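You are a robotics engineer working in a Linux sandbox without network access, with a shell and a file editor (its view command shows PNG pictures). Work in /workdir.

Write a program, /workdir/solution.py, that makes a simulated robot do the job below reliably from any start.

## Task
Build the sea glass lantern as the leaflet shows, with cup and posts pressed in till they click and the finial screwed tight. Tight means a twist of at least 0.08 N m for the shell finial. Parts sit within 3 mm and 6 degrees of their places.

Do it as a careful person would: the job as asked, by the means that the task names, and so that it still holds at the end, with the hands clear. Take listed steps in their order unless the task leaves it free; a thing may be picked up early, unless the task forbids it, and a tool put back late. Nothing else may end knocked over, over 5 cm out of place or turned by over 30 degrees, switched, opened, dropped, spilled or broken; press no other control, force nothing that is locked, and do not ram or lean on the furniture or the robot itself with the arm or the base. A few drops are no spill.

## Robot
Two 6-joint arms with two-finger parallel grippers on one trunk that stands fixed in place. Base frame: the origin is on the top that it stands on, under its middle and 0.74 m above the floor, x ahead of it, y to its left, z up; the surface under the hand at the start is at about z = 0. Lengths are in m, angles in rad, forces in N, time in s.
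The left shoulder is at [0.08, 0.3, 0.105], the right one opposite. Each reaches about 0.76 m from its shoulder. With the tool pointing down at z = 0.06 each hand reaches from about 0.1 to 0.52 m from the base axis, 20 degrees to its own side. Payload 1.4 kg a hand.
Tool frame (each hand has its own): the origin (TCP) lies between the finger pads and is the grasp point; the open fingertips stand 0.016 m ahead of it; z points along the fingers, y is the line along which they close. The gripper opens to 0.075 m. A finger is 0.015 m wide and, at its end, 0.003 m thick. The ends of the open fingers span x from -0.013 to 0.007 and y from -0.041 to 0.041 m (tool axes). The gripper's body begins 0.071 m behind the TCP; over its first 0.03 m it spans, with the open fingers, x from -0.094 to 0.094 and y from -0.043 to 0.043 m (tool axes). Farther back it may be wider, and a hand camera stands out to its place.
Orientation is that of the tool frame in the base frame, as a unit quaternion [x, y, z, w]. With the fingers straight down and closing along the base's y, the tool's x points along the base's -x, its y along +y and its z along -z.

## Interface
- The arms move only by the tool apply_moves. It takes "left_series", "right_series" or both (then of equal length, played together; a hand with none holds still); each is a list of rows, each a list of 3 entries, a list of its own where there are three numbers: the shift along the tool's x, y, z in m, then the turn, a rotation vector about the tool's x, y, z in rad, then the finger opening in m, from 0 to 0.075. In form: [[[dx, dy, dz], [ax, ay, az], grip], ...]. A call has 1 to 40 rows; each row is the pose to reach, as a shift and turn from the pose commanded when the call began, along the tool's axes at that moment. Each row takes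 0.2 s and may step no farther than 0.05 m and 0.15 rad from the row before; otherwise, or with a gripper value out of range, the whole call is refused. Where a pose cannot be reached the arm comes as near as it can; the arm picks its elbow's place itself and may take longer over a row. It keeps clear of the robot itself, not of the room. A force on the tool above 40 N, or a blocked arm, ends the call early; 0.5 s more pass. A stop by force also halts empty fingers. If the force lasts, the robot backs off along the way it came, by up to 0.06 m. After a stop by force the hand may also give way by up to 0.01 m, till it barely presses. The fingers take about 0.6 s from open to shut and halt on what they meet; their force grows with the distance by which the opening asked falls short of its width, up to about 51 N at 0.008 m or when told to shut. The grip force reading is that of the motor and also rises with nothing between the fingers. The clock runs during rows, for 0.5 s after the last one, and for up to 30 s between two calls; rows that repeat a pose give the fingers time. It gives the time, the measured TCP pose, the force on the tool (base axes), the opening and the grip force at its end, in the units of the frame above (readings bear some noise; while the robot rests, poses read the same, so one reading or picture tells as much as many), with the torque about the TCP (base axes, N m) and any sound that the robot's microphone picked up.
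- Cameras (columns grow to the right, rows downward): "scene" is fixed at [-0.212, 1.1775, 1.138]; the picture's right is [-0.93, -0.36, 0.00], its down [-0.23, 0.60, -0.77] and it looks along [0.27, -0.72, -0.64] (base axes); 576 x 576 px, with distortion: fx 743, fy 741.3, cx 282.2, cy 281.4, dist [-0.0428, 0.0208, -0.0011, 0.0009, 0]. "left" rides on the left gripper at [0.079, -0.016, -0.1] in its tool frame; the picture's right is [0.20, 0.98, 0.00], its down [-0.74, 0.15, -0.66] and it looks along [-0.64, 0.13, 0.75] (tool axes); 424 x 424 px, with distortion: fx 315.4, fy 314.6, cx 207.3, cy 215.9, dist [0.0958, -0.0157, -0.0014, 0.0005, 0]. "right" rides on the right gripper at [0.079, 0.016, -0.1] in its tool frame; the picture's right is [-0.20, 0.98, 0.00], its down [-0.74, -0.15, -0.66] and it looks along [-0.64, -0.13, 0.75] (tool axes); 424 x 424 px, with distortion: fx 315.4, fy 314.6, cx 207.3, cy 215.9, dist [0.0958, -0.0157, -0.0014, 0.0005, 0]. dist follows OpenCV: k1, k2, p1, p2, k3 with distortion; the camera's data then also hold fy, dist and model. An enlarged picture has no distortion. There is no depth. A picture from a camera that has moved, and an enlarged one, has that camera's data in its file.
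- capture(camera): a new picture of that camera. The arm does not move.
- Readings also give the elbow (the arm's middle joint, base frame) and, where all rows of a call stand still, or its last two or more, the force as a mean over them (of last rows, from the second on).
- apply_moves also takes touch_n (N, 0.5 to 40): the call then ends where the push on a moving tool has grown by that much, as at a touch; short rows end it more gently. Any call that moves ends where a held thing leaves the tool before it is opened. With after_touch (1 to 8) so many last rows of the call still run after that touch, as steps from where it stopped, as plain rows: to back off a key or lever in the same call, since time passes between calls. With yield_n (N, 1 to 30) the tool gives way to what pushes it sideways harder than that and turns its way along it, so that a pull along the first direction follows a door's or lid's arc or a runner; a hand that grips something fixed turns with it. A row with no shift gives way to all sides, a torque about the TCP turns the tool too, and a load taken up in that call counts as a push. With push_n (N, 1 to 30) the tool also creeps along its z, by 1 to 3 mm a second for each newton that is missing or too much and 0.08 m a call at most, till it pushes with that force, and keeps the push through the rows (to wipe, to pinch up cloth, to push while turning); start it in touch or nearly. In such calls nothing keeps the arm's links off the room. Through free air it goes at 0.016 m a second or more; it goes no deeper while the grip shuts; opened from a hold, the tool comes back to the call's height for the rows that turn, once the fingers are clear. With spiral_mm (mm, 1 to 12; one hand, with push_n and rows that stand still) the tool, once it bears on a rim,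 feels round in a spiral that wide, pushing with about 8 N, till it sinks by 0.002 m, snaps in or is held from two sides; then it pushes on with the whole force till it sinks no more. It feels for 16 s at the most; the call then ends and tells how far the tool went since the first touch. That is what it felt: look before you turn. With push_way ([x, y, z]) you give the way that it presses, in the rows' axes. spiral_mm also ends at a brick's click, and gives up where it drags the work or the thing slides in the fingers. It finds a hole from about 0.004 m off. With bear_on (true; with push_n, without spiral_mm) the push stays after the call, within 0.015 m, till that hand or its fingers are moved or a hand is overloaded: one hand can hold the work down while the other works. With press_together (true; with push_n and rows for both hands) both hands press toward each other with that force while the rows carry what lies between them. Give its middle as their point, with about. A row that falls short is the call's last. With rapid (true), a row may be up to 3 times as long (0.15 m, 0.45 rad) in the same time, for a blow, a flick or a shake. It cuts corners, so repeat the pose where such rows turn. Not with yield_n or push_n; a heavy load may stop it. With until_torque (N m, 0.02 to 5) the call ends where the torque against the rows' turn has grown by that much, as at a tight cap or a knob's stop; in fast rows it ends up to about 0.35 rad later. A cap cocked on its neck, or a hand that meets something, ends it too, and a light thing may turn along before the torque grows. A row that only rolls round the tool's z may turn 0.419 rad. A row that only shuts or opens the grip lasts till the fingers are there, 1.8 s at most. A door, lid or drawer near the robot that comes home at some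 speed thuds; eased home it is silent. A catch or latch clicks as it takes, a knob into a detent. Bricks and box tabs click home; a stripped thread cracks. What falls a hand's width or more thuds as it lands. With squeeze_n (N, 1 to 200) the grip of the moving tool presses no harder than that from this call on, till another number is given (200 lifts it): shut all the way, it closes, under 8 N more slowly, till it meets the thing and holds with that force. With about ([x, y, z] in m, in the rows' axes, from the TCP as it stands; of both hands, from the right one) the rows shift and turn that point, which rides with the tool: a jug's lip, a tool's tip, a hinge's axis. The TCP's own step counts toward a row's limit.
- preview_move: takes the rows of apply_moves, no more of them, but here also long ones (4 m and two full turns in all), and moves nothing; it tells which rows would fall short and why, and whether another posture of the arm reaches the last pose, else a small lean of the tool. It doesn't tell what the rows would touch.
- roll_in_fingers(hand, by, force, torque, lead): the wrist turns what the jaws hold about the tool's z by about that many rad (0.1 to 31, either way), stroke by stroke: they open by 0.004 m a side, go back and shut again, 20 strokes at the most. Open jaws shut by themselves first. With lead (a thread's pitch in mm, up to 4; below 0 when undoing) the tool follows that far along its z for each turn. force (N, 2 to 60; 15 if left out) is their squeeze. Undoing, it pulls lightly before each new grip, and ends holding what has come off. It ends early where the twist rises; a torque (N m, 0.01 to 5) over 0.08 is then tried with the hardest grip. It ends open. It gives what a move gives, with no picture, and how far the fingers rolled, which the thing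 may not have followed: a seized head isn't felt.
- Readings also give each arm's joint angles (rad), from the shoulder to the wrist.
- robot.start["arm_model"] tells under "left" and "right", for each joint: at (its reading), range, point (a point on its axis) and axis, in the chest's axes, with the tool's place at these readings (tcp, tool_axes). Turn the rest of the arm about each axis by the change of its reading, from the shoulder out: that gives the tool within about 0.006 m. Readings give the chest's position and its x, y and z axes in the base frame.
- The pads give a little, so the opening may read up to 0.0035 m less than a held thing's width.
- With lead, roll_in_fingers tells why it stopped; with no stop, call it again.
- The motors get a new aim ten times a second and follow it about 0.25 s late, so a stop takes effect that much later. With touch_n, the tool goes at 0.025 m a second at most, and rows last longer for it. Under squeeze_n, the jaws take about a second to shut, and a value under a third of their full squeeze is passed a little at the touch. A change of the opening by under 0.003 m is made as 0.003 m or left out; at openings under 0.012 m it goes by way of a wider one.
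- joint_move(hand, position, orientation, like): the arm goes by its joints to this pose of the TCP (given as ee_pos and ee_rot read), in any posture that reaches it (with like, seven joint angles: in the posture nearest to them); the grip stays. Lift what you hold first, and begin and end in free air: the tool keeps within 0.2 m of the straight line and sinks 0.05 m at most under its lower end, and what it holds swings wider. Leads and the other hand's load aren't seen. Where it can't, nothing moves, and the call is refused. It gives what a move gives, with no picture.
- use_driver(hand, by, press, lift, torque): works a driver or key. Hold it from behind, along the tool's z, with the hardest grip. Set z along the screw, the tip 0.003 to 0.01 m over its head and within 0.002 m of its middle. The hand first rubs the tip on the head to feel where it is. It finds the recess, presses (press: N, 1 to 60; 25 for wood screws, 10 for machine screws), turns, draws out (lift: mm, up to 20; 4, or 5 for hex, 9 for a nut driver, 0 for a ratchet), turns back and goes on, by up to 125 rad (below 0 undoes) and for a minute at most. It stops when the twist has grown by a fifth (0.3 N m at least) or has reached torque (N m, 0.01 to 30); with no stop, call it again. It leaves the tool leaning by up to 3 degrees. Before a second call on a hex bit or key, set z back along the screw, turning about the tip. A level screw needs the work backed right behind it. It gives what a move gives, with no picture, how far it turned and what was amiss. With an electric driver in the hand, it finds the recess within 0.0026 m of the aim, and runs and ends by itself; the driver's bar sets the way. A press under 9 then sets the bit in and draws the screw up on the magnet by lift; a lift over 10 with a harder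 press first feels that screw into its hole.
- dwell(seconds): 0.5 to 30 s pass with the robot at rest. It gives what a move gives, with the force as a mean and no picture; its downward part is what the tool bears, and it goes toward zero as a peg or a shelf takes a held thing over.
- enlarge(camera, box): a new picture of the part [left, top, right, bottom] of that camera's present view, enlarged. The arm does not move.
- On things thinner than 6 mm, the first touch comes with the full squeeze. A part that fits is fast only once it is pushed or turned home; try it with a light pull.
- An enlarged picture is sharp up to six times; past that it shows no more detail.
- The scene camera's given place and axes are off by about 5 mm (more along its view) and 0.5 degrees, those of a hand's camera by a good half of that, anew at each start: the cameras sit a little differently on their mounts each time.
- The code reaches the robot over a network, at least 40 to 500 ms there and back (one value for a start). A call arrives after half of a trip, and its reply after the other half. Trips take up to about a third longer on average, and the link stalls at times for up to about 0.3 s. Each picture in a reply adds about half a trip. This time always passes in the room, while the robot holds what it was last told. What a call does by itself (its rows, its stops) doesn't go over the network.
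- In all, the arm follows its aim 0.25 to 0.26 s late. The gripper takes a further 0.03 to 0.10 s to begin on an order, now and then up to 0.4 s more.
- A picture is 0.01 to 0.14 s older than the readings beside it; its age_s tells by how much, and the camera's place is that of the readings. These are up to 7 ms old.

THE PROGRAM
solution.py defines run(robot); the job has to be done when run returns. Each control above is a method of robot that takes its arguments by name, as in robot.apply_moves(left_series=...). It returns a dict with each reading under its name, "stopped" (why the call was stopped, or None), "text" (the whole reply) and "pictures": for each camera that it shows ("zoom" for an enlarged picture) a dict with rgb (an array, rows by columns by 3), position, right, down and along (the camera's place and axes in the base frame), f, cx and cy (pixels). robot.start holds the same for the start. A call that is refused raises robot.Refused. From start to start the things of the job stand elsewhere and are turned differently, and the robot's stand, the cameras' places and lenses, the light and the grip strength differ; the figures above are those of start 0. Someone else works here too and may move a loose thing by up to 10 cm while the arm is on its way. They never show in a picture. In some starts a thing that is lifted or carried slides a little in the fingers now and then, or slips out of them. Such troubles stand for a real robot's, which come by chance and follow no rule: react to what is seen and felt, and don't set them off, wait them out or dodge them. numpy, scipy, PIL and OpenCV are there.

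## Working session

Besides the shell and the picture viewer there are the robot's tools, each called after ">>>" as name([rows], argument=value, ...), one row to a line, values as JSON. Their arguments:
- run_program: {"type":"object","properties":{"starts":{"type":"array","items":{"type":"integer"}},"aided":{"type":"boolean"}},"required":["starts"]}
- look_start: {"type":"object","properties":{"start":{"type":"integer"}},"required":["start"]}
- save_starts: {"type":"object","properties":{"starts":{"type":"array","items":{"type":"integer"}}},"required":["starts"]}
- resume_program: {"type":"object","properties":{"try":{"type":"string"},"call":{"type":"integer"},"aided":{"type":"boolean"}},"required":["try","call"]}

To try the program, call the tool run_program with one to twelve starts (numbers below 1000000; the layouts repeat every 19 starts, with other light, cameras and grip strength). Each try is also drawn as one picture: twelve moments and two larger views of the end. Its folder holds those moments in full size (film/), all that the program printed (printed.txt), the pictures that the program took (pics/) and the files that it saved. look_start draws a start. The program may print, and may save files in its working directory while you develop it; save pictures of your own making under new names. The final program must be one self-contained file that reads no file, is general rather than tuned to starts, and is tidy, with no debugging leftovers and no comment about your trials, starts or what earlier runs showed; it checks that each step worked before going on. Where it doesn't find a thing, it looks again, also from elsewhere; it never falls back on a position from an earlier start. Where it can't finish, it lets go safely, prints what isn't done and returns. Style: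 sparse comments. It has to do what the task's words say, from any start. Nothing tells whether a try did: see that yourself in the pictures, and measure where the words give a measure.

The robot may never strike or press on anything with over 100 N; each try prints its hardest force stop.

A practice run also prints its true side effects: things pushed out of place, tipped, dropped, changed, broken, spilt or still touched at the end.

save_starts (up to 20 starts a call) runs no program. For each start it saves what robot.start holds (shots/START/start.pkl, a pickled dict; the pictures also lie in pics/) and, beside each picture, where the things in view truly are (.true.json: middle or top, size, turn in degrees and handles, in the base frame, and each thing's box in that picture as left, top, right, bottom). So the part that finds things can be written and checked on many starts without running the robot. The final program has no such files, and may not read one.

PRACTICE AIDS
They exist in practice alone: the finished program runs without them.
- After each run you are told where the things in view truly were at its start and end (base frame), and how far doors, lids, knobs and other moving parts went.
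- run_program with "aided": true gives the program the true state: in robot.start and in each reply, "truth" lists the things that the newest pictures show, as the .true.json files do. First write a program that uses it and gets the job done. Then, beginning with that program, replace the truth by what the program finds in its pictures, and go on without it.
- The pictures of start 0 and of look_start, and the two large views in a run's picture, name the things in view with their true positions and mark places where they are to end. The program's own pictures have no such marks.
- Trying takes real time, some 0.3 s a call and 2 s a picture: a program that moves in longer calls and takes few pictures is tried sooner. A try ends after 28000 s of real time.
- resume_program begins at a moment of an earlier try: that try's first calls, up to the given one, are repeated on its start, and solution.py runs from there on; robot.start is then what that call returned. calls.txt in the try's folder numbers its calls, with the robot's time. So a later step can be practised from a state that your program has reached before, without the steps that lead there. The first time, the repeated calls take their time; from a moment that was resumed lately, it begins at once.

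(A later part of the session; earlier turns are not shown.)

```bash
cd /workdir && cat src/b_shape.py src/c_world.py
```

```text
# ---------------------------------------------------------------- shapes

class Solid:
    """A convex solid, given by its corners."""

    def __init__(self, *corners):
        self.corners = np.vstack(corners).astype(float)
        planes = ConvexHull(self.corners).equations
        self.planes = planes[np.unique(planes.round(5) + 0.0, axis=0, return_index=True)[1]]
        self.middle = (self.corners.min(0) + self.corners.max(0)) / 2
        self.radius = np.linalg.norm(self.corners - self.middle, axis=1).max()

    def distance(self, points):
        return (points @ self.planes[:, :3].T + self.planes[:, 3]).max(-1)

    def hides(self, points, eye, grow):
        """Which of the points the solid hides from the eye."""
        near = passes_near(points, eye, self.middle, self.radius + 2 * abs(grow))
        if near.any():
            height = points[near] @ self.planes[:, :3].T + self.planes[:, 3] - grow
            slope = (eye - points[near]) @ self.planes[:, :3].T
            at = -height / np.where(np.abs(slope) < 1e-12, 1e-12, slope)
            enter = np.where(slope <= -1e-12, at, 0).max(1)
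            leave = np.where(slope > -1e-12, at, 1).min(1)
            near[near] = np.maximum(enter, 0) < np.minimum(leave, 1)
        return near


def passes_near(points, eye, middle, radius):
    rays = eye - points
    along = np.clip(((middle - points) * rays).sum(-1) / (rays * rays).sum(-1), 0, 1)
    return np.linalg.norm(points + along[..., None] * rays - middle, axis=-1) < radius


def box(x, y, z):
    return Solid(list(itertools.product(x, y, z)))


def rectangle(half_x, half_y, z, x=0.0, y=0.0):
    return np.array([(x + a * half_x, y + b * half_y, z) for a, b in ((1, 1), (-1, 1), (-1, -1), (1, -1))])


def square(half, z, x=0.0, y=0.0):
    return rectangle(half, half, z, x, y)


def circle(radius, z, n=16):
    a = np.arange(n) * 2 * math.pi / n
    return np.c_[radius * np.cos(a), radius * np.sin(a), np.full(n, z)]


def turned(profile, n=24):
    return Solid(*[circle(r, z, n) for r, z in profile])


def walls(profile):
    return [a + b for a, b in zip(profile, profile[1:])]


def loop(points):
    return list(zip(points, np.roll(points, -1, 0)))


def cage(*levels):
    """The edges of a stack of polygons."""
    return [e for level in levels for e in loop(level)] + [e for a, b in zip(levels, levels[1:]) for e in zip(a, b)]


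def quarters(*points):
    return [np.vstack(points) @ axis_turn(2, k * math.pi / 2).T for k in range(4)]


def along_edges(edges, lengths, gap):
    """Evenly spread points on edges, and the edge of each."""
    counts = np.clip(np.round(lengths / gap), 1, 60).astype(int)
    edge = np.repeat(np.arange(len(edges)), counts)
    share = (np.arange(len(edge)) - np.repeat(np.cumsum(counts) - counts, counts) + 0.5) / counts[edge]
    return edges[edge, 0] + (edges[edge, 1] - edges[edge, 0]) * share[:, None], edge


class Shape:
    """Solids that hide, a hull that collides, and the edges that show in a picture."""

    def __init__(self, solids, edges=(), rings=(), cones=(), hull=None, period=math.pi / 2):
        self.solids, self.hull, self.cones, self.period = list(solids), list(hull or solids), list(cones), period
        ring_edges = [e for r, z in rings for e in loop(circle(r * 1.001, z, 36 if r > 0.005 else 12))]
        self.edges = np.array(list(edges) + ring_edges).reshape(-1, 2, 3)
        self.corners = np.vstack([s.corners for s in self.hull])
        self.middle = (self.corners.min(0) + self.corners.max(0)) / 2
        self.radius = np.linalg.norm(self.corners - self.middle, axis=1).max()
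        self.skin = self.spread_over_hull(300)

    def spread_over_hull(self, count):
        faces = np.vstack([s.corners[ConvexHull(s.corners).simplices] for s in self.hull])
        area = np.linalg.norm(np.cross(faces[:, 1] - faces[:, 0], faces[:, 2] - faces[:, 0]), axis=1)
        random = np.random.default_rng(0)
        chosen = faces[random.choice(len(faces), count, p=area / area.sum())]
        return (chosen * random.dirichlet(np.ones(3), count)[..., None]).sum(1)

    def edges_from(self, eye):
        """The edges, with the outlines that the round walls have from this eye."""
        outlines = []
        for r0, z0, r1, z1 in self.cones:
            cosine = (r0 + (r1 - r0) * (eye[2] - z0) / (z1 - z0)) / max(math.hypot(*eye[:2]), 1e-6)
            if abs(cosine) < 1:
                for a in math.atan2(eye[1], eye[0]) + np.array([-1, 1]) * math.acos(cosine):
                    outlines.append([(r * math.cos(a), r * math.sin(a), z) for r, z in ((r0, z0), (r1, z1))])
        return np.vstack([self.edges, np.reshape(outlines, (-1, 2, 3))])

    def hides(self, points, eye, grow=-0.0002):
        hidden = passes_near(points, eye, self.middle, self.radius + 2 * abs(grow))
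        if hidden.any():
            hidden[hidden] = np.any([solid.hides(points[hidden], eye, grow) for solid in self.solids], 0)
        return hidden

    def distance(self, points):
        return np.min([s.distance(points) for s in self.hull], 0)


# ---------------------------------------------------------------- the kit

BASE_TOP = 0.026
PITCH = 0.048
SOCKET = 0.0105
SOCKET_FLOOR = 0.012
POST_SHOULDER = 0.114
POST_LENGTH = 0.124
PANE_HALF = 0.0435
PANE_HEIGHT = 0.098
FRAME_HEIGHT = 0.012
ROOF_EAVE = 0.0095
ROOF_TOP = 0.0505
STUD_TIP = 0.0585
CUP_FLOOR = 0.011
CUP_HEIGHT = 0.024


def base_shape():
    pin = [(0.00375, BASE_TOP), (0.00375, 0.0318), (0.0026, 0.033)]
    solids = [box((-0.07, 0.07), (-0.07, 0.07), (0.002, SOCKET_FLOOR)), turned(pin, 12)]
    for strip in ((-0.07, -PITCH - SOCKET), (SOCKET - PITCH, PITCH - SOCKET), (PITCH + SOCKET, 0.07)):
        solids += [box(strip, (-0.07, 0.07), (0.002, BASE_TOP)), box((-0.07, 0.07), strip, (0.002, BASE_TOP))]
    edges = cage(square(0.07, 0.002), square(0.07, BASE_TOP))
    for x, y, _ in square(PITCH, 0):
        edges += loop(square(SOCKET, BASE_TOP, x, y))
    return Shape(solids, edges, cones=walls(pin), hull=[box((-0.07, 0.07), (-0.07, 0.07), (0, BASE_TOP)), solids[1]])


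def post_shape():
    pin = [(0.0029, 0.112), (0.0029, 0.121), (0.0012, POST_LENGTH)]
    middle = (0.00597, 0.00597)
    bars = quarters(square(0.00403, BASE_TOP - SOCKET_FLOOR, *middle), square(0.00403, 0.11, *middle), square(0.00262, POST_SHOULDER, *middle))
    foot = [square(0.01, 0), square(0.01, BASE_TOP - SOCKET_FLOOR)]
    edges = loop(foot[0]) + list(zip(*foot))
    for bar in bars:
        edges += list(zip(bar[[0, 1, 3]], bar[[4, 5, 7]])) + cage(bar[4:8], bar[8:])
    solids = [box((-0.004, 0.004), (-0.004, 0.004), (0, 0.112)), turned(pin, 12), Solid(*foot)] + [Solid(bar) for bar in bars]
    return Shape(solids, edges, cones=walls(pin), hull=[Solid(square(0.01, 0), square(0.01, POST_SHOULDER)), solids[1]])


def pane_shape():
    half = [(PANE_HALF - 0.003, 0), (PANE_HALF, 0.003), (PANE_HALF, PANE_HEIGHT - 0.003), (PANE_HALF - 0.003, PANE_HEIGHT)]
    faces = [np.array([(x, y, z) for x, z in half + [(-x, z) for x, z in half[::-1]]]) for y in (-0.0015, 0.0015)]
    return Shape([Solid(*faces)], loop(faces[0]) + loop(faces[1]), period=math.pi)


def frame_shape():
    bars = quarters(list(itertools.product((0.0392, 0.061), (-0.061, 0.061), (0, FRAME_HEIGHT))))
    edges = [e for half in (0.0392, 0.061) for e in cage(square(half, 0), square(half, FRAME_HEIGHT))]
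    for x, y, _ in square(PITCH, 0):
        edges += loop(square(0.00365, FRAME_HEIGHT, x, y))
    return Shape([Solid(bar) for bar in bars], edges)


def roof_shape():
    levels = [square(0.055, ROOF_EAVE), square(0.017, 0.0307), square(0.017, ROOF_TOP)]
    stud = [(0.0029, ROOF_TOP), (0.0029, STUD_TIP)]
    solids = [Solid(*levels[:2]), Solid(*levels[1:]), turned(stud, 12), Solid(square(0.037, 0), square(0.038, ROOF_EAVE))]
    return Shape(solids, cage(*levels), rings=stud, cones=walls(stud))


def cup_shape():
    outer, inner = circle(0.0235, 0, 18), circle(0.0223, 0, 18)
    wall = [(0.0235, 0.009), (0.0235, CUP_HEIGHT)]
    foot = turned([(0.0115, 0), (0.0115, 0.009)])
    solids = [foot, turned([wall[0], (0.0235, CUP_FLOOR)])]
    solids += [Solid([p + z * UP for p in (outer[k], outer[k - 1], inner[k], inner[k - 1]) for _, z in wall]) for k in range(18)]
    return Shape(solids, rings=wall + [(0.022, CUP_HEIGHT), (0.0115, 0)], cones=walls(wall), hull=[foot, turned(wall)], period=0)


def candle_shape():
    wall = [(0.02, 0.0008), (0.02, 0.0492)]
    return Shape([turned(wall, 36)], rings=wall, cones=walls(wall), period=0)


def finial_shape():
    collar = [(0.0125, 0), (0.0125, 0.011)]
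    shell = [(0.0124, 0.011), (0.0138, 0.0145), (0.0138, 0.0222), (0.0014, 0.044)]
    return Shape([turned(collar), turned(shell)], rings=collar + [(0.0041, 0), shell[2]], cones=walls(collar) + walls(shell), period=0)


def block_shape(half_x, half_y, height):
    levels = [rectangle(half_x, half_y, z) for z in (0, height)]
    return Shape([Solid(*levels)], cage(*levels), period=math.pi)


def leaflet_shape():
    sheet = np.array([(-0.0965, 0.209, 0.004), (-0.0965, -0.209, 0.004), (0.056, -0.209, 0.265), (0.056, 0.209, 0.265)])
    return Shape([Solid(sheet, rectangle(0.0965, 0.209, 0))], loop(sheet), period=2 * math.pi)


SHAPES = {'base': base_shape(), 'post': post_shape(), 'pane': pane_shape(), 'frame': frame_shape(), 'roof': roof_shape(),
          'cup': cup_shape(), 'candle': candle_shape(), 'finial': finial_shape(), 'leaflet': leaflet_shape(),
          'post block': block_shape(0.1, 0.03, 0.028), 'pane block': block_shape(0.085, 0.052, 0.026)}
KIT = ('leaflet', 'base', 'roof', 'pane block', 'post block', 'frame', 'candle', 'cup', 'finial')
RACKS = {'post block': ('post', [flat_pose(x, 0, 0.008) for x in (-0.075, -0.025, 0.025, 0.075)]),
         'pane block': ('pane', [flat_pose(x, 0, 0.008, math.pi / 2) for x in (-0.06, -0.02, 0.02, 0.06)])}


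# ---------------------------------------------------------------- the robot's own body

# Sections of a finger: z, back edge x, inner face y, outer face y.
FINGER_SECTIONS = np.array([(0.016, -0.006, 0.0, 0.003), (-0.005, -0.023, 0.0005, 0.007), (-0.038, -0.05, 0.002, 0.018),
                            (-0.058, -0.094, 0.003, 0.024)])
FINGER_FRONT = 0.007


def finger_shape():
    levels = [list(itertools.product((back, FINGER_FRONT), (inner, outer), (z,))) for z, back, inner, outer in FINGER_SECTIONS]
    return Shape([Solid(*levels[:3]), Solid(*levels[2:])])


def finger_balls():
    balls = []
    for z in (0.0143, 0.009, 0.003, -0.004, -0.012, -0.022, -0.034, -0.046, -0.056):
        back, inner, outer = (np.interp(-z, -FINGER_SECTIONS[:, 0], FINGER_SECTIONS[:, k]) for k in (1, 2, 3))
        r = (outer - inner) / 2
        for x in np.linspace(back + r, FINGER_FRONT - r, int((FINGER_FRONT - back) / (1.6 * r + 0.004)) + 2):
            balls.append((x, inner + r, z, r))
    return np.array(balls)


def rod(start, end, radius, count):
    return np.c_[np.linspace(start, end, count), np.full(count, radius)]


FINGER, FINGER_BALLS = finger_shape(), finger_balls()
PALM = Shape([box((-0.094, 0.009), (-0.07, 0.07), (-0.085, -0.056))])
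LINK_BALLS = {
    1: np.vstack([rod((0, 0, 0), (0, 0, 0.2), 0.045, 5), rod((0, 0, 0.264), (0, 0, 0.264), 0.056, 1)]),
    2: np.vstack([rod((0.04, 0, 0.05), (0.245, 0, 0.06), 0.044, 6)]),
    3: np.vstack([rod((0.045, 0, -0.074), (0.075, 0, -0.074), 0.041, 2), rod((0.04, 0, -0.025), (0.04, 0, -0.025), 0.042, 1)]),
    5: np.vstack([rod((-0.044, 0, -0.105), (-0.044, 0, -0.17), 0.035, 3), rod((-0.005, 0, -0.122), (0.06, 0, -0.122), 0.017, 4),
                  rod((-0.08, 0, -0.097), (-0.08, 0, -0.097), 0.02, 1)]
                 + [rod((-0.083, y, -0.074), (-0.004, y, -0.074), 0.016, 5) for y in (-0.031, 0, 0.031)])}
POLE = np.vstack([rod((0, 0, 0.0), (0, 0, 0.075), 0.062, 3), rod((0, 0, 0.085), (-0.22, 0, 0.62), 0.035, 16)])
UPPER_ARM_BALLS = len(LINK_BALLS[1])
HAND_BALLS = UPPER_ARM_BALLS + len(LINK_BALLS[2]) + len(LINK_BALLS[3])


def arm_balls(arm, q, gap):
    """Middles and radii of balls that fill the arm, from the shoulder to the fingertips."""
    frames = arm.links(q)
    camera = (0.085, -0.017 if arm.hand == 'left' else 0.017, -0.107, 0.027)
    finger = FINGER_BALLS + (0, gap / 2, 0, 0)
    groups = dict(LINK_BALLS)
    groups[5] = np.vstack([groups[5], camera, finger, finger * (1, -1, 1, 1)])
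    return (np.concatenate([apply(frames[k], balls[:, :3]) for k, balls in groups.items()], -2),
            np.concatenate([balls[:, 3] for balls in groups.values()]))


# ---------------------------------------------------------------- what is known of the world

DEGREE = math.pi / 180
PLAY = np.array([0.0025, 0, 0, 0, 0, 0.0007])
# The errors of an arm: joint offsets, stray errors that change with posture, sag for each N m, and the place of its foot.
ARM_ERRORS = np.array([np.zeros(6), np.zeros(6), [0, 0.0012, 0.0017, 0.0052, 0.01, 0.005], [0, 0, 0, 0, -0.012, 0]])
ARM_SPREAD = np.array([[0.008, 0.008, 0.009, 0.048, 0.028, 0.04], [0.0022, 0.0022, 0.0026, 0.0034, 0.0034, 0.0034],
                       [0, 0.0003, 0.0003, 0.002, 0.003, 0.003], [0.025, 0.015, 0.01, 0.004, 0.006, 0]])
ARM_TERMS = {'left': np.arange(24).reshape(4, 6), 'right': np.arange(24, 48).reshape(4, 6)}
BODY_COUNT = 20
FRONT_WALL = 0.72
TABLE_SIZE = (0.78, 0.98)
IN_RACK = np.array([0.0003, 0.0003, 0.0002, 0.0035, 0.0035, 0.005])


def spread(shift, height, tilt, yaw):
    return np.array([shift, shift, height, tilt * DEGREE, tilt * DEGREE, yaw * DEGREE])


def twists(point, axes):
    return np.block([[axes, np.cross(point, axes.T).T], [np.zeros((3, 3)), axes]])


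class Body:
    """A camera or a thing. Its pose is held relative to its parent: the table (None), a hand or another body."""

    def __init__(self, kind, slot):
        self.kind, self.slot, self.shape = kind, slot, SHAPES.get(kind)
        self.parent, self.anchor = None, None
        self.checked, self.seated, self.blueness, self.grasps, self.lost_at = False, False, 0.0, [], None

    def __str__(self):
        return self.kind

    @property
    def root(self):
        return self.parent if isinstance(self.parent, Body) else self


class World:
    """One Kalman filter over the errors of both arms, the mounts of the cameras and the poses of all things."""

    def __init__(self, start):
        size = 48 + 6 * BODY_COUNT
        self.x, self.P, self.bodies = np.zeros(size), np.zeros((size, size)), []
        self.q = {hand: joint_reading(start, hand) for hand in HANDS}
        self.gap = {hand: start[hand + '_finger_gap'] for hand in HANDS}
        self.wall = -0.47
        self.play = {hand: np.zeros(6) for hand in HANDS}
        self.cameras = {camera: self.add('camera') for camera in HANDS + ('scene',)}
        self.put(self.cameras['scene'], camera_pose(start['pictures']['scene']), spread(0.006, 0.015, 0.5, 0.5))
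        for hand, terms in ARM_TERMS.items():
            self.x[terms], self.P[terms, terms] = ARM_ERRORS, ARM_SPREAD ** 2
            tool = AS_READ[hand].forward(self.q[hand])
            self.put(self.cameras[hand], inverse(tool) @ camera_pose(start['pictures'][hand]), spread(0.002, 0.004, 0.3, 0.3), hand)
            # The readings are truest in the resting posture.
            self.x, self.P = self.corrected(self.x, self.P, self.slopes(hand, tool[:3, 3]), tool[:3, 3] - self.pose(hand)[:3, 3],
                                            np.full(3, 0.002 ** -2))
        self.kit = [self.add(kind) for kind in KIT]
        for rack, (kind, places) in RACKS.items():
            for place in places:
                self.kit.append(self.add(kind))
                self.put(self.kit[-1], place, IN_RACK, self.all(rack)[0])

    def add(self, kind):
        first = 48 + 6 * len(self.bodies)
        self.bodies.append(Body(kind, slice(first, first + 6)))
        return self.bodies[-1]

    def all(self, kind):
        return [body for body in self.kit if body.kind == kind]

    def things(self):
        return [body for body in self.kit if body.root.anchor is not None]

    def missing(self):
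        return [body for body in self.kit if body.anchor is None]

    def unchecked(self):
        return [body for body in self.things() if body.parent is None and not body.checked]

    def children(self, parent):
        return [body for body in self.kit if body.parent == parent]

    def family(self, body):
        return [body] + self.children(body)

    def put(self, body, local, sigmas, parent=None, about=None):
        """Set a pose in the parent's frame afresh; the sigmas hold along the body's own axes, or those of about."""
        body.parent, body.anchor = parent, local.copy()
        self.x[body.slot], self.P[body.slot], self.P[:, body.slot] = 0, 0, 0
        self.doubt(body, sigmas, about)

    def forget(self, body):
        body.parent, body.anchor, body.checked, body.seated = None, None, False, False

    def lose(self, body):
        body.lost_at = apply(self.pose(body), body.shape.middle) * (1, 1, 0)
        self.forget(body)

    def doubt(self, body, sigmas, about=None):
        local = self.local(body)
        about = local if about is None else about
        A = np.zeros((6, 6))
        A[:3, :3] = A[3:, 3:] = about[:3, :3]
        A[:3, 3:] = np.cross(about[:3, :3].T, local[:3, 3] - about[:3, 3]).T
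        self.P[body.slot, body.slot] += (A * sigmas ** 2) @ A.T

    def local(self, body):
        return nudged(body.anchor, self.x[body.slot])

    def height(self, body):
        return max([body.shape.corners[:, 2].max()] + [apply(self.local(child), child.shape.corners)[:, 2].max() for child in self.children(body)])

    def on_table(self, points):
        x, y = FRONT_WALL - points[..., 0], points[..., 1] - self.wall
        return (x > 0) & (x < TABLE_SIZE[0]) & (y > -0.1) & (y < TABLE_SIZE[1])

    def arm(self, hand):
        return Arm(hand, self.x[ARM_TERMS[hand][3]], self.x[ARM_TERMS[hand][0]])

    def joint_errors(self, hand, q):
        offsets, stray, sag, _ = self.x[ARM_TERMS[hand]]
        return offsets + stray + sag * gravity_load(q)

    def joints(self, hand):
        """The joint angles as they truly are."""
        return self.q[hand] + self.joint_errors(hand, self.q[hand]) + self.play[hand]

    def note_joints(self, hand, q, by_way_of=()):
        """Take new readings. The farther the arm has gone, the less is still known of its stray errors."""
        for step in np.diff([self.q[hand], *by_way_of, q], axis=0):
            self.play[hand] = np.clip(self.play[hand] - step, -PLAY, PLAY)
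        moved = np.abs(q - self.q[hand])
        keep = math.exp(-np.linalg.norm(moved) / 0.7) * (1 - 0.2 * np.minimum(moved / 0.01, 1))
        terms = ARM_TERMS[hand][1]
        self.x[terms] *= keep
        self.P[terms] *= keep[:, None]
        self.P[:, terms] *= keep
        self.P[terms, terms] += (1 - keep ** 2) * ARM_SPREAD[1] ** 2
        self.q[hand] = q

    def pose(self, node):
        if node is None:
            return np.eye(4)
        return self.arm(node).forward(self.joints(node)) if node in HANDS else self.pose(node.parent) @ self.local(node)

    def motion(self, node):
        """The pose of a hand or body, and its twist about the origin for a change in each term of the state."""
        G = np.zeros((6, len(self.x)))
        if node is None:
            return np.eye(4), G
        if node in HANDS:
            arm, q = self.arm(node), self.joints(node)
            J = arm.jacobian(q, np.zeros(3))
            G[:, ARM_TERMS[node].ravel()] = np.c_[J, J, J * gravity_load(q), twists(arm.foot[:3, 3], np.eye(3))]
            return arm.forward(q), G
        above, G = self.motion(node.parent)
        T = above @ self.local(node)
        G[:, node.slot] = twists(T[:3, 3], above[:3, :3])
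        return T, G

    def slopes(self, node, point):
        """How a point that rides on a hand or body moves with each term of the state."""
        G = self.motion(node)[1]
        return G[:3] + np.cross(G[3:].T, point).T

    def doubt_between(self, a, b, point):
        """The largest level doubt of where a point of a lies on b, and its direction."""
        J = (self.slopes(a, point) - self.slopes(b, point))[:2]
        values, vectors = np.linalg.eigh(J @ self.P @ J.T)
        return math.sqrt(values[1]), np.r_[vectors[:, 1], 0]

    def corrected(self, x0, P, slopes, misses, weights):
        """One step of the iterated update from the prior x0, P; gives the new state and its covariance."""
        used = np.flatnonzero(slopes.any(0))
        J = slopes[:, used]
        H = J.T @ (J * weights[:, None])
        gain = np.linalg.solve(np.eye(len(used)) + P[np.ix_(used, used)] @ H, P[used]).T
        x = x0 + gain @ (J.T @ (weights * misses) + H @ (self.x - x0)[used])
        P = P - gain @ H @ P[used]
        return x, (P + P.T) / 2

    def balls(self, hand):
        return np.column_stack(arm_balls(self.arm(hand), self.joints(hand), self.gap[hand]))

    def hidden(self, points, camera, eye, but=(), hands=HANDS):
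        """Which points the robot, or things other than those named, hide from a camera at eye."""
        hidden = np.zeros(len(points), bool)
        covers = [(body.shape, self.pose(body), -0.0002) for body in self.things() if body not in but]
        balls = [POLE]
        for hand in hands:
            tool = self.pose(hand)
            for side in (1, -1):
                finger = tool @ pose((0, side * self.gap[hand] / 2, 0), np.diag([1.0, side, 1.0]))
                covers.append((FINGER, finger, 0.0015))
            if hand == camera:
                covers.append((PALM, tool, 0.0))
            else:
                balls.append(self.balls(hand)[:-2 * len(FINGER_BALLS)])
        for shape, T, grow in covers:
            back = inverse(T)
            hidden |= shape.hides(apply(back, points), apply(back, eye), grow)
        balls = np.vstack(balls)
        return hidden | passes_near(points[:, None], eye, balls[:, :3], balls[:, 3]).any(1)
```

```bash
cd /workdir && cat src/d_see.py src/d_spot.py
```

```text
# ---------------------------------------------------------------- pictures

BINS = 8
EDGE_CONTRAST = 0.3


def camera_pose(data):
    u, _, v = np.linalg.svd(np.array([data['right'], data['down'], data['along']], float).T)
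    return pose(data['position'], u @ v)


def edge_worth(gradient):
    return gradient ** 2 / (gradient ** 2 + EDGE_CONTRAST ** 2)


class Picture:
    """A picture without distortion."""

    def __init__(self, camera, data):
        self.camera, self.f, self.centre = camera, data['f'], np.array([data['cx'], data['cy']])
        self.rgb = np.asarray(data['rgb'])
        self.size = np.array(self.rgb.shape[1::-1])
        if 'dist' in data:
            K = np.array([[self.f, 0, data['cx']], [0, data['fy'], data['cy']], [0, 0, 1]])
            even = np.array([K[0], [0, self.f, data['cy']], K[2]])
            maps = cv2.initUndistortRectifyMap(K, np.asarray(data['dist'], float), None, even, tuple(self.size), cv2.CV_32FC1)
            self.rgb = cv2.remap(self.rgb, *maps, cv2.INTER_CUBIC, borderMode=cv2.BORDER_REPLICATE)
        self.tone = cv2.GaussianBlur(np.sqrt(self.rgb.astype(np.float32) + 4), (0, 0), 0.7)
        self.maps = {}

    def pixels(self, eye, points):
        seen = apply(inverse(eye), points)
        return seen[..., :2] / np.maximum(seen[..., 2:], 1e-3) * self.f + self.centre

    def rays(self, eye, pixels):
        pixels = np.atleast_2d(pixels)
        return np.c_[(pixels - self.centre) / self.f, np.ones(len(pixels))] @ eye[:3, :3].T

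    def shows(self, pixels, border=4):
        return ((pixels > border) & (pixels < self.size - 1 - border)).all(-1)

    def edges_across(self, pixels, normals, reach, count=4):
        """Offsets and worth of the strongest edges on the lines through the pixels."""
        steps = np.arange(-reach - 1, reach + 2)[:, None]
        profile = 0
        for side in (-1.5, 0, 1.5):
            at = (pixels[:, None] + steps * normals[:, None] + side * (normals[:, ::-1] * (1, -1))[:, None]).astype(np.float32)
            profile = profile + cv2.remap(self.tone, at, None, cv2.INTER_LINEAR, borderMode=cv2.BORDER_REPLICATE) / 3
        gradient = np.linalg.norm(profile[:, 2:] - profile[:, :-2], axis=2) / 2
        a, b, c = gradient[:, :-2], gradient[:, 1:-1], gradient[:, 2:]
        peaks = np.where((b > a) & (b >= c), b, 0)
        offsets = np.arange(1 - reach, reach) + np.clip(0.5 * (a - c) / np.minimum(a - 2 * b + c, -1e-6), -0.5, 0.5)
        best = np.argsort(-peaks, 1)[:, :count]
        return np.take_along_axis(offsets, best, 1), edge_worth(np.take_along_axis(peaks, best, 1))

    def edge_maps(self, cell):
        """For each direction, how clearly an edge runs near each cell of the shrunken picture."""
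        if cell not in self.maps:
            tone = cv2.resize(self.tone, None, fx=1 / cell, fy=1 / cell, interpolation=cv2.INTER_AREA)
            gx, gy = cv2.Sobel(tone, -1, 1, 0, scale=1 / 8), cv2.Sobel(tone, -1, 0, 1, scale=1 / 8)
            xx, xy, yy = (gx * gx).sum(2), (gx * gy).sum(2), (gy * gy).sum(2)
            maps = []
            for a in np.arange(BINS) * math.pi / BINS:
                across = xx * math.cos(a) ** 2 + xy * math.sin(2 * a) + yy * math.sin(a) ** 2
                worth = across / (across + EDGE_CONTRAST ** 2) * (across > 0.8 * (xx + yy))
                maps.append(cv2.GaussianBlur(worth.astype(np.float32), (0, 0), 1.0))
            self.maps[cell] = np.minimum(np.array(maps) * 1.3, 1)
        return self.maps[cell]

    def shift_scores(self, outlines, cell, window):
        """For each outline (pixels, normals), how well it lies on edges at every shift within the window."""
        n = int(window / cell) + 1
        maps = np.pad((self.edge_maps(cell) * 255).astype(np.uint8), ((0, 0), (2 * n + 1,) * 2, (2 * n + 1,) * 2), constant_values=25)
        patches = np.lib.stride_tricks.sliding_window_view(maps, (2 * n + 1, 2 * n + 1), (1, 2))
        scores = []
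        for pixels, normals in outlines:
            at = np.clip(np.round((pixels + 0.5) / cell - 0.5).astype(int) + n + 1, 0, np.array(patches.shape[2:0:-1]) - 1)
            direction = np.round(np.arctan2(normals[:, 1], normals[:, 0]) / math.pi * BINS).astype(int) % BINS
            scores.append(patches[direction, at[:, 1], at[:, 0]].sum(0, dtype=np.float32) / (255 * max(len(at), 20)))
        return np.array(scores), np.stack(np.meshgrid(*[np.arange(-n, n + 1) * cell] * 2), -1)


def outline(picture, eye, shape, T, gap, border=4):
    """Points on the edges of a shape that face the camera, in its own frame, with their pixels and normals."""
    local_eye = apply(inverse(T), eye[:3, 3])
    edges = shape.edges_from(local_eye)
    edges = edges[(apply(inverse(eye) @ T, edges)[..., 2] > 0.02).all(1)]
    ends = picture.pixels(eye, apply(T, edges))
    lengths = np.linalg.norm(ends[:, 1] - ends[:, 0], axis=1)
    points, edge = along_edges(edges, lengths, gap)
    pixels = picture.pixels(eye, apply(T, points))
    keep = picture.shows(pixels, border) & ((np.arange(len(edge)) * 0.618034) % 1 < lengths[edge] / gap)
    keep[keep] = ~shape.hides(points[keep], local_eye)
    return points[keep], pixels[keep], (unit(ends[:, 1] - ends[:, 0])[:, ::-1] * (-1, 1))[edge[keep]]


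class Sight:
    """The edges of some bodies, as a picture should show them."""

    def __init__(self, world, picture, bodies, gap, border=4, covers=True):
        self.world, self.picture, self.bodies = world, picture, bodies
        eye = world.pose(world.cameras[picture.camera])
        poses = [world.pose(body) for body in bodies]
        parts = [outline(picture, eye, body.shape, T, gap, border) for body, T in zip(bodies, poses)]
        owner = np.concatenate([np.full(len(part[0]), k) for k, part in enumerate(parts)])
        points, pixels, normals = (np.vstack(column) for column in zip(*parts))
        placed = np.vstack([apply(T, part[0]) for T, part in zip(poses, parts)])
        seen = ~world.hidden(placed, picture.camera, eye[:3, 3], bodies) if covers else np.ones(len(placed), bool)
        for k, (body, T) in enumerate(zip(bodies, poses)):
            rest = seen & (owner != k)
            seen[rest] = ~body.shape.hides(apply(inverse(T), placed[rest]), apply(inverse(T), eye[:3, 3]))
        self.owner, self.points, self.pixels, self.normals = owner[seen], points[seen], pixels[seen], normals[seen]
        self.scale = picture.f / np.linalg.norm(placed[seen] - eye[:3, 3], axis=1)

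    def __len__(self):
        return len(self.points)

    def project(self):
        """Where the points lie for the present state, and how they move with each of its terms."""
        eye, eye_motion = self.world.motion(self.world.cameras[self.picture.camera])
        pixels, slopes = np.zeros((len(self), 2)), np.zeros((len(self), 2, len(self.world.x)))
        for k in np.unique(self.owner):
            T, motion = self.world.motion(self.bodies[k])
            mine = self.owner == k
            points = apply(T, self.points[mine])
            seen = apply(inverse(eye), points)
            flat = seen[:, :2] / seen[:, 2:]
            pull = (eye[:3, :2].T - flat[..., None] * eye[:3, 2]) * self.picture.f / seen[:, 2, None, None]
            pixels[mine] = flat * self.picture.f + self.picture.centre
            slopes[mine] = np.concatenate([pull, np.cross(points[:, None], pull)], 2) @ (motion - eye_motion)
        return pixels, slopes


def align(world, picture, bodies):
    """Search as widely as the state is in doubt, and move it to where the bodies' edges meet the picture's."""
    P = world.P
    for _ in range(3):
        sight = Sight(world, picture, bodies, 8, -10)
        if len(sight) < 12:
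            return
        some = np.unique(np.linspace(0, len(sight) - 1, 220).astype(int))
        pixels, slopes = (a[some] for a in sight.project())
        used = np.flatnonzero(slopes.any((0, 1)))
        values, vectors = np.linalg.eigh(P[np.ix_(used, used)])
        moves = slopes[..., used] @ (vectors * np.sqrt(np.maximum(values, 0)))
        mean = moves.mean(0)
        shift_doubt = mean @ mean.T + np.eye(2) * 4
        window = min(3.2 * math.sqrt(shift_doubt.diagonal().max()) + 2, 160)
        modes, sizes, _ = np.linalg.svd((moves - mean).reshape(2 * len(some), -1), full_matrices=False)
        modes, sizes = (modes * sizes).T[:4].reshape(-1, len(some), 2), sizes[:4] / math.sqrt(len(some))
        for cell in (1, 1.5, 2, 3, 4):
            halves = np.round(sizes / cell * 1.0).astype(int)
            if np.prod(2 * halves + 1) * (window / cell) ** 2 < 45000:
                break
        halves = np.minimum(halves, (4, 2, 1, 0)[:len(halves)])
        grid = np.array(list(itertools.product(*[np.arange(-h, h + 1) * 2.4 / (h + 0.5) for h in halves])))
        guesses = pixels + np.tensordot(grid, modes, 1)
        scores, shifts = picture.shift_scores([(guess, sight.normals[some]) for guess in guesses], cell, window)
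        scores -= 0.004 * ((grid ** 2).sum(1)[:, None, None] + (shifts @ np.linalg.inv(shift_doubt) * shifts).sum(2))
        k, row, column = np.unravel_index(scores.argmax(), scores.shape)
        weights = np.full(2 * len(some), 2.0 / len(some) / cell ** 2)
        x0 = world.x
        for _ in range(2):
            world.x, narrowed = world.corrected(x0, P, slopes.reshape(len(weights), -1), (guesses[k] + shifts[row, column] - pixels).ravel(), weights)
            pixels, slopes = (a[some] for a in sight.project())
        P = narrowed
        if cell < 2:
            return


def fit(world, picture, bodies, x0):
    """Lay the bodies' edges on the picture's. Gives the new covariance, and each body's share of edges met and count."""
    for reach, blur in ((7, 2.5), (4, 1.3), (3, 0.8)):
        sight = Sight(world, picture, bodies, 5)
        if len(sight) < 12:
            return world.P, np.zeros(len(bodies)), np.zeros(len(bodies))
        offsets, worth = picture.edges_across(sight.pixels, sight.normals, reach)
        for _ in range(3):
            pixels, slopes = sight.project()
            misses = offsets - ((pixels - sight.pixels) * sight.normals).sum(1)[:, None]
            odds = worth * np.exp(-misses ** 2 / (2 * (blur ** 2 + (0.0001 * sight.scale[:, None]) ** 2)))
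            odds /= odds.sum(1, keepdims=True) + 0.1
            met = odds.sum(1)
            totals = np.bincount(sight.owner, met, len(bodies))
            weights = met * np.minimum(1, 20 / (totals + 1e-9))[sight.owner] / (0.6 ** 2 + (0.00012 * sight.scale) ** 2)
            world.x, P = world.corrected(x0, world.P, np.einsum('nij,ni->nj', slopes, sight.normals),
                                         (odds * misses).sum(1) / (met + 1e-9), weights)
    counts = np.bincount(sight.owner, minlength=len(bodies))
    return P, np.bincount(sight.owner, met > 0.5, len(bodies)) / np.maximum(counts, 1), counts


def observe(world, picture, bodies, least=0.7, fewest=25, each=0.0):
    """Update the world from a picture. True if the bodies were seen, False if they should have been, else None."""
    x0 = world.x
    if len(Sight(world, picture, bodies, 5)) < fewest:
        return None
    align(world, picture, bodies)
    P, shares, counts = fit(world, picture, bodies, x0)
    doubt = np.sqrt(world.P.diagonal()) + 1e-9
    surprise = (world.x - x0) / doubt @ np.linalg.solve(world.P / np.outer(doubt, doubt) + 1e-9 * np.eye(len(x0)), (world.x - x0) / doubt)
    world.last = (bodies[0].kind, shares @ counts / max(counts.sum(), 1), counts.sum(), surprise)  # DEBUG
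    if counts.sum() >= 0.8 * fewest and shares @ counts > least * counts.sum() and (shares[counts > 25] >= each).all() and surprise < 60:
        world.P = P
        return True
    world.x = x0
    return False


# ---------------------------------------------------------------- spotting things that are not yet known

# Colours as log red/green, log blue/green and log green, beside those of the table's wood: middle and spread.
WOOD = np.array([0.23, -0.42, 5.05])
COLOURS = {'wood': ((0, 0, -0.1), (0.035, 0.055, 0.35)), 'slate': ((-0.21, 0.36, 0), (0.04, 0.05, 0.25)),
           'white': ((-0.15, 0.27, 0.25), (0.05, 0.06, 0.2)), 'shell': ((-0.07, 0.15, -0.15), (0.04, 0.05, 0.35)),
           'copper': ((0.45, -0.35, -0.7), (0.1, 0.2, 0.5)), 'wax': ((0.32, -0.85, -0.3), (0.1, 0.35, 0.35)),
           'brass': ((0.22, -1.05, -0.65), (0.09, 0.35, 0.45)), 'blue': ((-0.35, 0.76, -0.85), (0.12, 0.14, 0.25)),
           'green': ((-0.6, -0.4, -0.55), (0.28, 0.22, 0.25))}
# For each kind its colours, the width and height of the patch that they make, and how far off its middle that may lie.
Patch = collections.namedtuple('Patch', 'colours width height reach')
PATCHES = {'leaflet': Patch(('white', 'shell'), 0.12, 0.13, 0.2), 'base': Patch(('slate',), 0.04, 0.02, 0.05),
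           'roof': Patch(('copper',), 0.03, 0.02, 0.04), 'pane block': Patch(('blue', 'green'), 0.05, 0.06, 0.08),
           'post block': Patch(('shell', 'white'), 0.05, 0.07, 0.1), 'frame': Patch(('white',), 0.05, 0.01, 0.07),
           'candle': Patch(('wax',), 0.015, 0.025, 0.025), 'cup': Patch(('brass', 'white'), 0.015, 0.015, 0.025),
           'finial': Patch(('shell', 'white', 'brass'), 0.012, 0.014, 0.025), 'post': Patch(('shell', 'white'), 0.025, 0.01, 0.05),
           'pane': Patch(('blue', 'green'), 0.03, 0.003, 0.05)}
# The leaflet faces the robot, within this range.
LEAFLET_TURN = 0.7
CELL = 0.005
FLOOR_GRID = np.stack(np.meshgrid(np.arange(-0.1, 1.1, CELL), np.arange(-0.9, 0.6, CELL), [0.0]), -1)[:, :, 0]


def tints(picture, pixels):
    logs = np.log(picture.tone ** 2 + 2)
    red, green, blue = np.moveaxis(cv2.remap(logs, pixels.astype(np.float32), None, cv2.INTER_LINEAR, borderMode=cv2.BORDER_REPLICATE), -1, 0)
    return np.stack([red - green, blue - green, green], -1)


def likeness(tint, colours):
    """How surely the tints are of one of the colours rather than of bare wood or anything else."""
    def odds(colour):
        middle, width = COLOURS[colour]
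        return np.exp(-0.5 * (((tint - middle) / width) ** 2).sum(-1))

    best = np.max([odds(colour) for colour in colours], 0)
    return best / (best + odds('wood') + 0.03)


def tints_of(world, picture, bodies):
    """The tints of what shows of some bodies."""
    eye = world.pose(world.cameras[picture.camera])
    points = np.vstack([apply(world.pose(body), 0.9 * body.shape.skin + 0.1 * body.shape.middle) for body in bodies])
    pixels = picture.pixels(eye, points)
    pixels = pixels[picture.shows(pixels) & ~world.hidden(points, picture.camera, eye[:3, 3], bodies)]
    return tints(picture, pixels[None])[0] if len(pixels) else np.zeros((0, 3))


class Scan:
    """The colours of a picture, laid out on the plane of the table; what is known there is blanked."""

    def __init__(self, world, picture):
        self.world, self.picture = world, picture
        eye = world.pose(world.cameras[picture.camera])
        self.eye, pixels = eye[:3, 3], picture.pixels(eye, FLOOR_GRID)
        self.bare = picture.shows(pixels, 1) & (apply(inverse(eye), FLOOR_GRID)[..., 2] > 0.05)
        self.tint = tints(picture, np.clip(pixels, 0, picture.size))
        self.blank_known()
        wood = self.tint[self.bare & world.on_table(FLOOR_GRID) & (np.abs(self.tint - WOOD) < (0.13, 0.15, 0.7)).all(-1)]
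        self.wood = np.median(wood, 0) if len(wood) > 200 else WOOD

    def blank_known(self):
        coarse = self.bare[::2, ::2].copy()
        coarse[coarse] = ~self.world.hidden(FLOOR_GRID[::2, ::2][coarse] + 0.001 * UP, self.picture.camera, self.eye)
        self.bare &= cv2.resize(coarse.astype(np.uint8), self.bare.shape[::-1], interpolation=cv2.INTER_NEAREST) > 0

    def patches(self, kind, count):
        """The middles of the patches on the table that have the colours and the size of a kind of thing, the best first."""
        colours, width, height, _ = PATCHES[kind]
        middles = self.eye + (FLOOR_GRID - self.eye) * (1 - height / self.eye[2])
        bare = (cv2.erode(self.bare.astype(np.uint8), np.ones((3, 3))) > 0) & self.world.on_table(middles)
        like = np.zeros(bare.shape, np.float32)
        like[bare] = likeness(self.tint[bare] - self.wood, colours)
        score = cv2.GaussianBlur(like, (0, 0), width / CELL) - 0.8 * cv2.GaussianBlur(like, (0, 0), 2 * width / CELL)
        peaks = (score >= cv2.dilate(score, np.ones((int(width / CELL) * 2 + 1,) * 2))) & (score > 0.05)
        order = np.argsort(-score[peaks])[:count]
        self.scores = score[peaks][order]  # DEBUG
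        return middles[peaks][order]


def rests_of(kind):
    """The poses in which a thing can rest on the table, with its middle over the origin."""
    lying = {'post': 0.01, 'candle': 0.02, 'finial': 0.014}
    middle = SHAPES[kind].middle[2]
    return [np.eye(4)] + ([pose((-middle, 0, lying[kind]), axis_turn(1, math.pi / 2))] if kind in lying else [])


def match(world, picture, body, spot):
    """Put a body in the resting pose near a spot in which its edges meet the picture's best."""
    eye = world.pose(world.cameras[picture.camera])
    scale = picture.f / np.linalg.norm(spot - eye[:3, 3])
    cell = min((1, 1.5, 2, 3, 4), key=lambda cell: abs(cell - body.shape.radius * scale / 35))
    step = 2.5 * cell / (body.shape.radius * scale)
    poses, outlines = [], []
    for rest in rests_of(body.kind):
        period = max(body.shape.period, step) if abs(rest[2, 2]) > 0.5 else 2 * math.pi
        period = LEAFLET_TURN if body.kind == 'leaflet' else period
        for yaw in np.linspace(-period / 2, period / 2, int(period / step + 0.999), endpoint=False):
            poses.append(flat_pose(*spot[:2], 0, yaw) @ rest)
            world.put(body, poses[-1], np.zeros(6))
            sight = Sight(world, picture, world.family(body), 3 * cell, -500, covers=False)
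            outlines.append((sight.pixels, sight.normals))
    scores, shifts = picture.shift_scores(outlines, cell, PATCHES[body.kind].reach * scale)
    counts = np.array([len(pixels) for pixels, _ in outlines])
    scores *= (counts / max(counts.max(), 1))[:, None, None] ** 0.2
    k, row, column = np.unravel_index(scores.argmax(), scores.shape)
    ray = picture.rays(eye, picture.pixels(eye, spot) + shifts[row, column])[0]
    moved = eye[:3, 3] + ray * (spot[2] - eye[2, 3]) / min(ray[2], -1e-3)
    world.put(body, shifted(poses[k], moved - spot), spread(0.04, 0.0002, 0.1, 8), about=flat_pose(*moved[:2]))


def table_edge(world, picture):
    """Where the table ends on the right, if the picture shows it."""
    eye = world.pose(world.cameras[picture.camera])
    for y in np.arange(-0.44, -0.68, -0.003):
        points = np.linspace((0, y, 0), (0.7, y, 0), 70)
        pixels = picture.pixels(eye, points)
        seen = picture.shows(pixels) & (apply(inverse(eye), points)[:, 2] > 0.05)
        pixels = pixels[seen & ~world.hidden(points, picture.camera, eye[:3, 3])] if seen.sum() > 20 else ()
        if len(pixels) > 20:
            offsets, worth = picture.edges_across(pixels, np.tile(unit(pixels[-1] - pixels[0])[::-1] * (-1, 1), (len(pixels), 1)), 4)
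            if ((worth > 0.5) & (np.abs(offsets) < 2)).any(1).mean() > 0.75:
                return y
    return None
```

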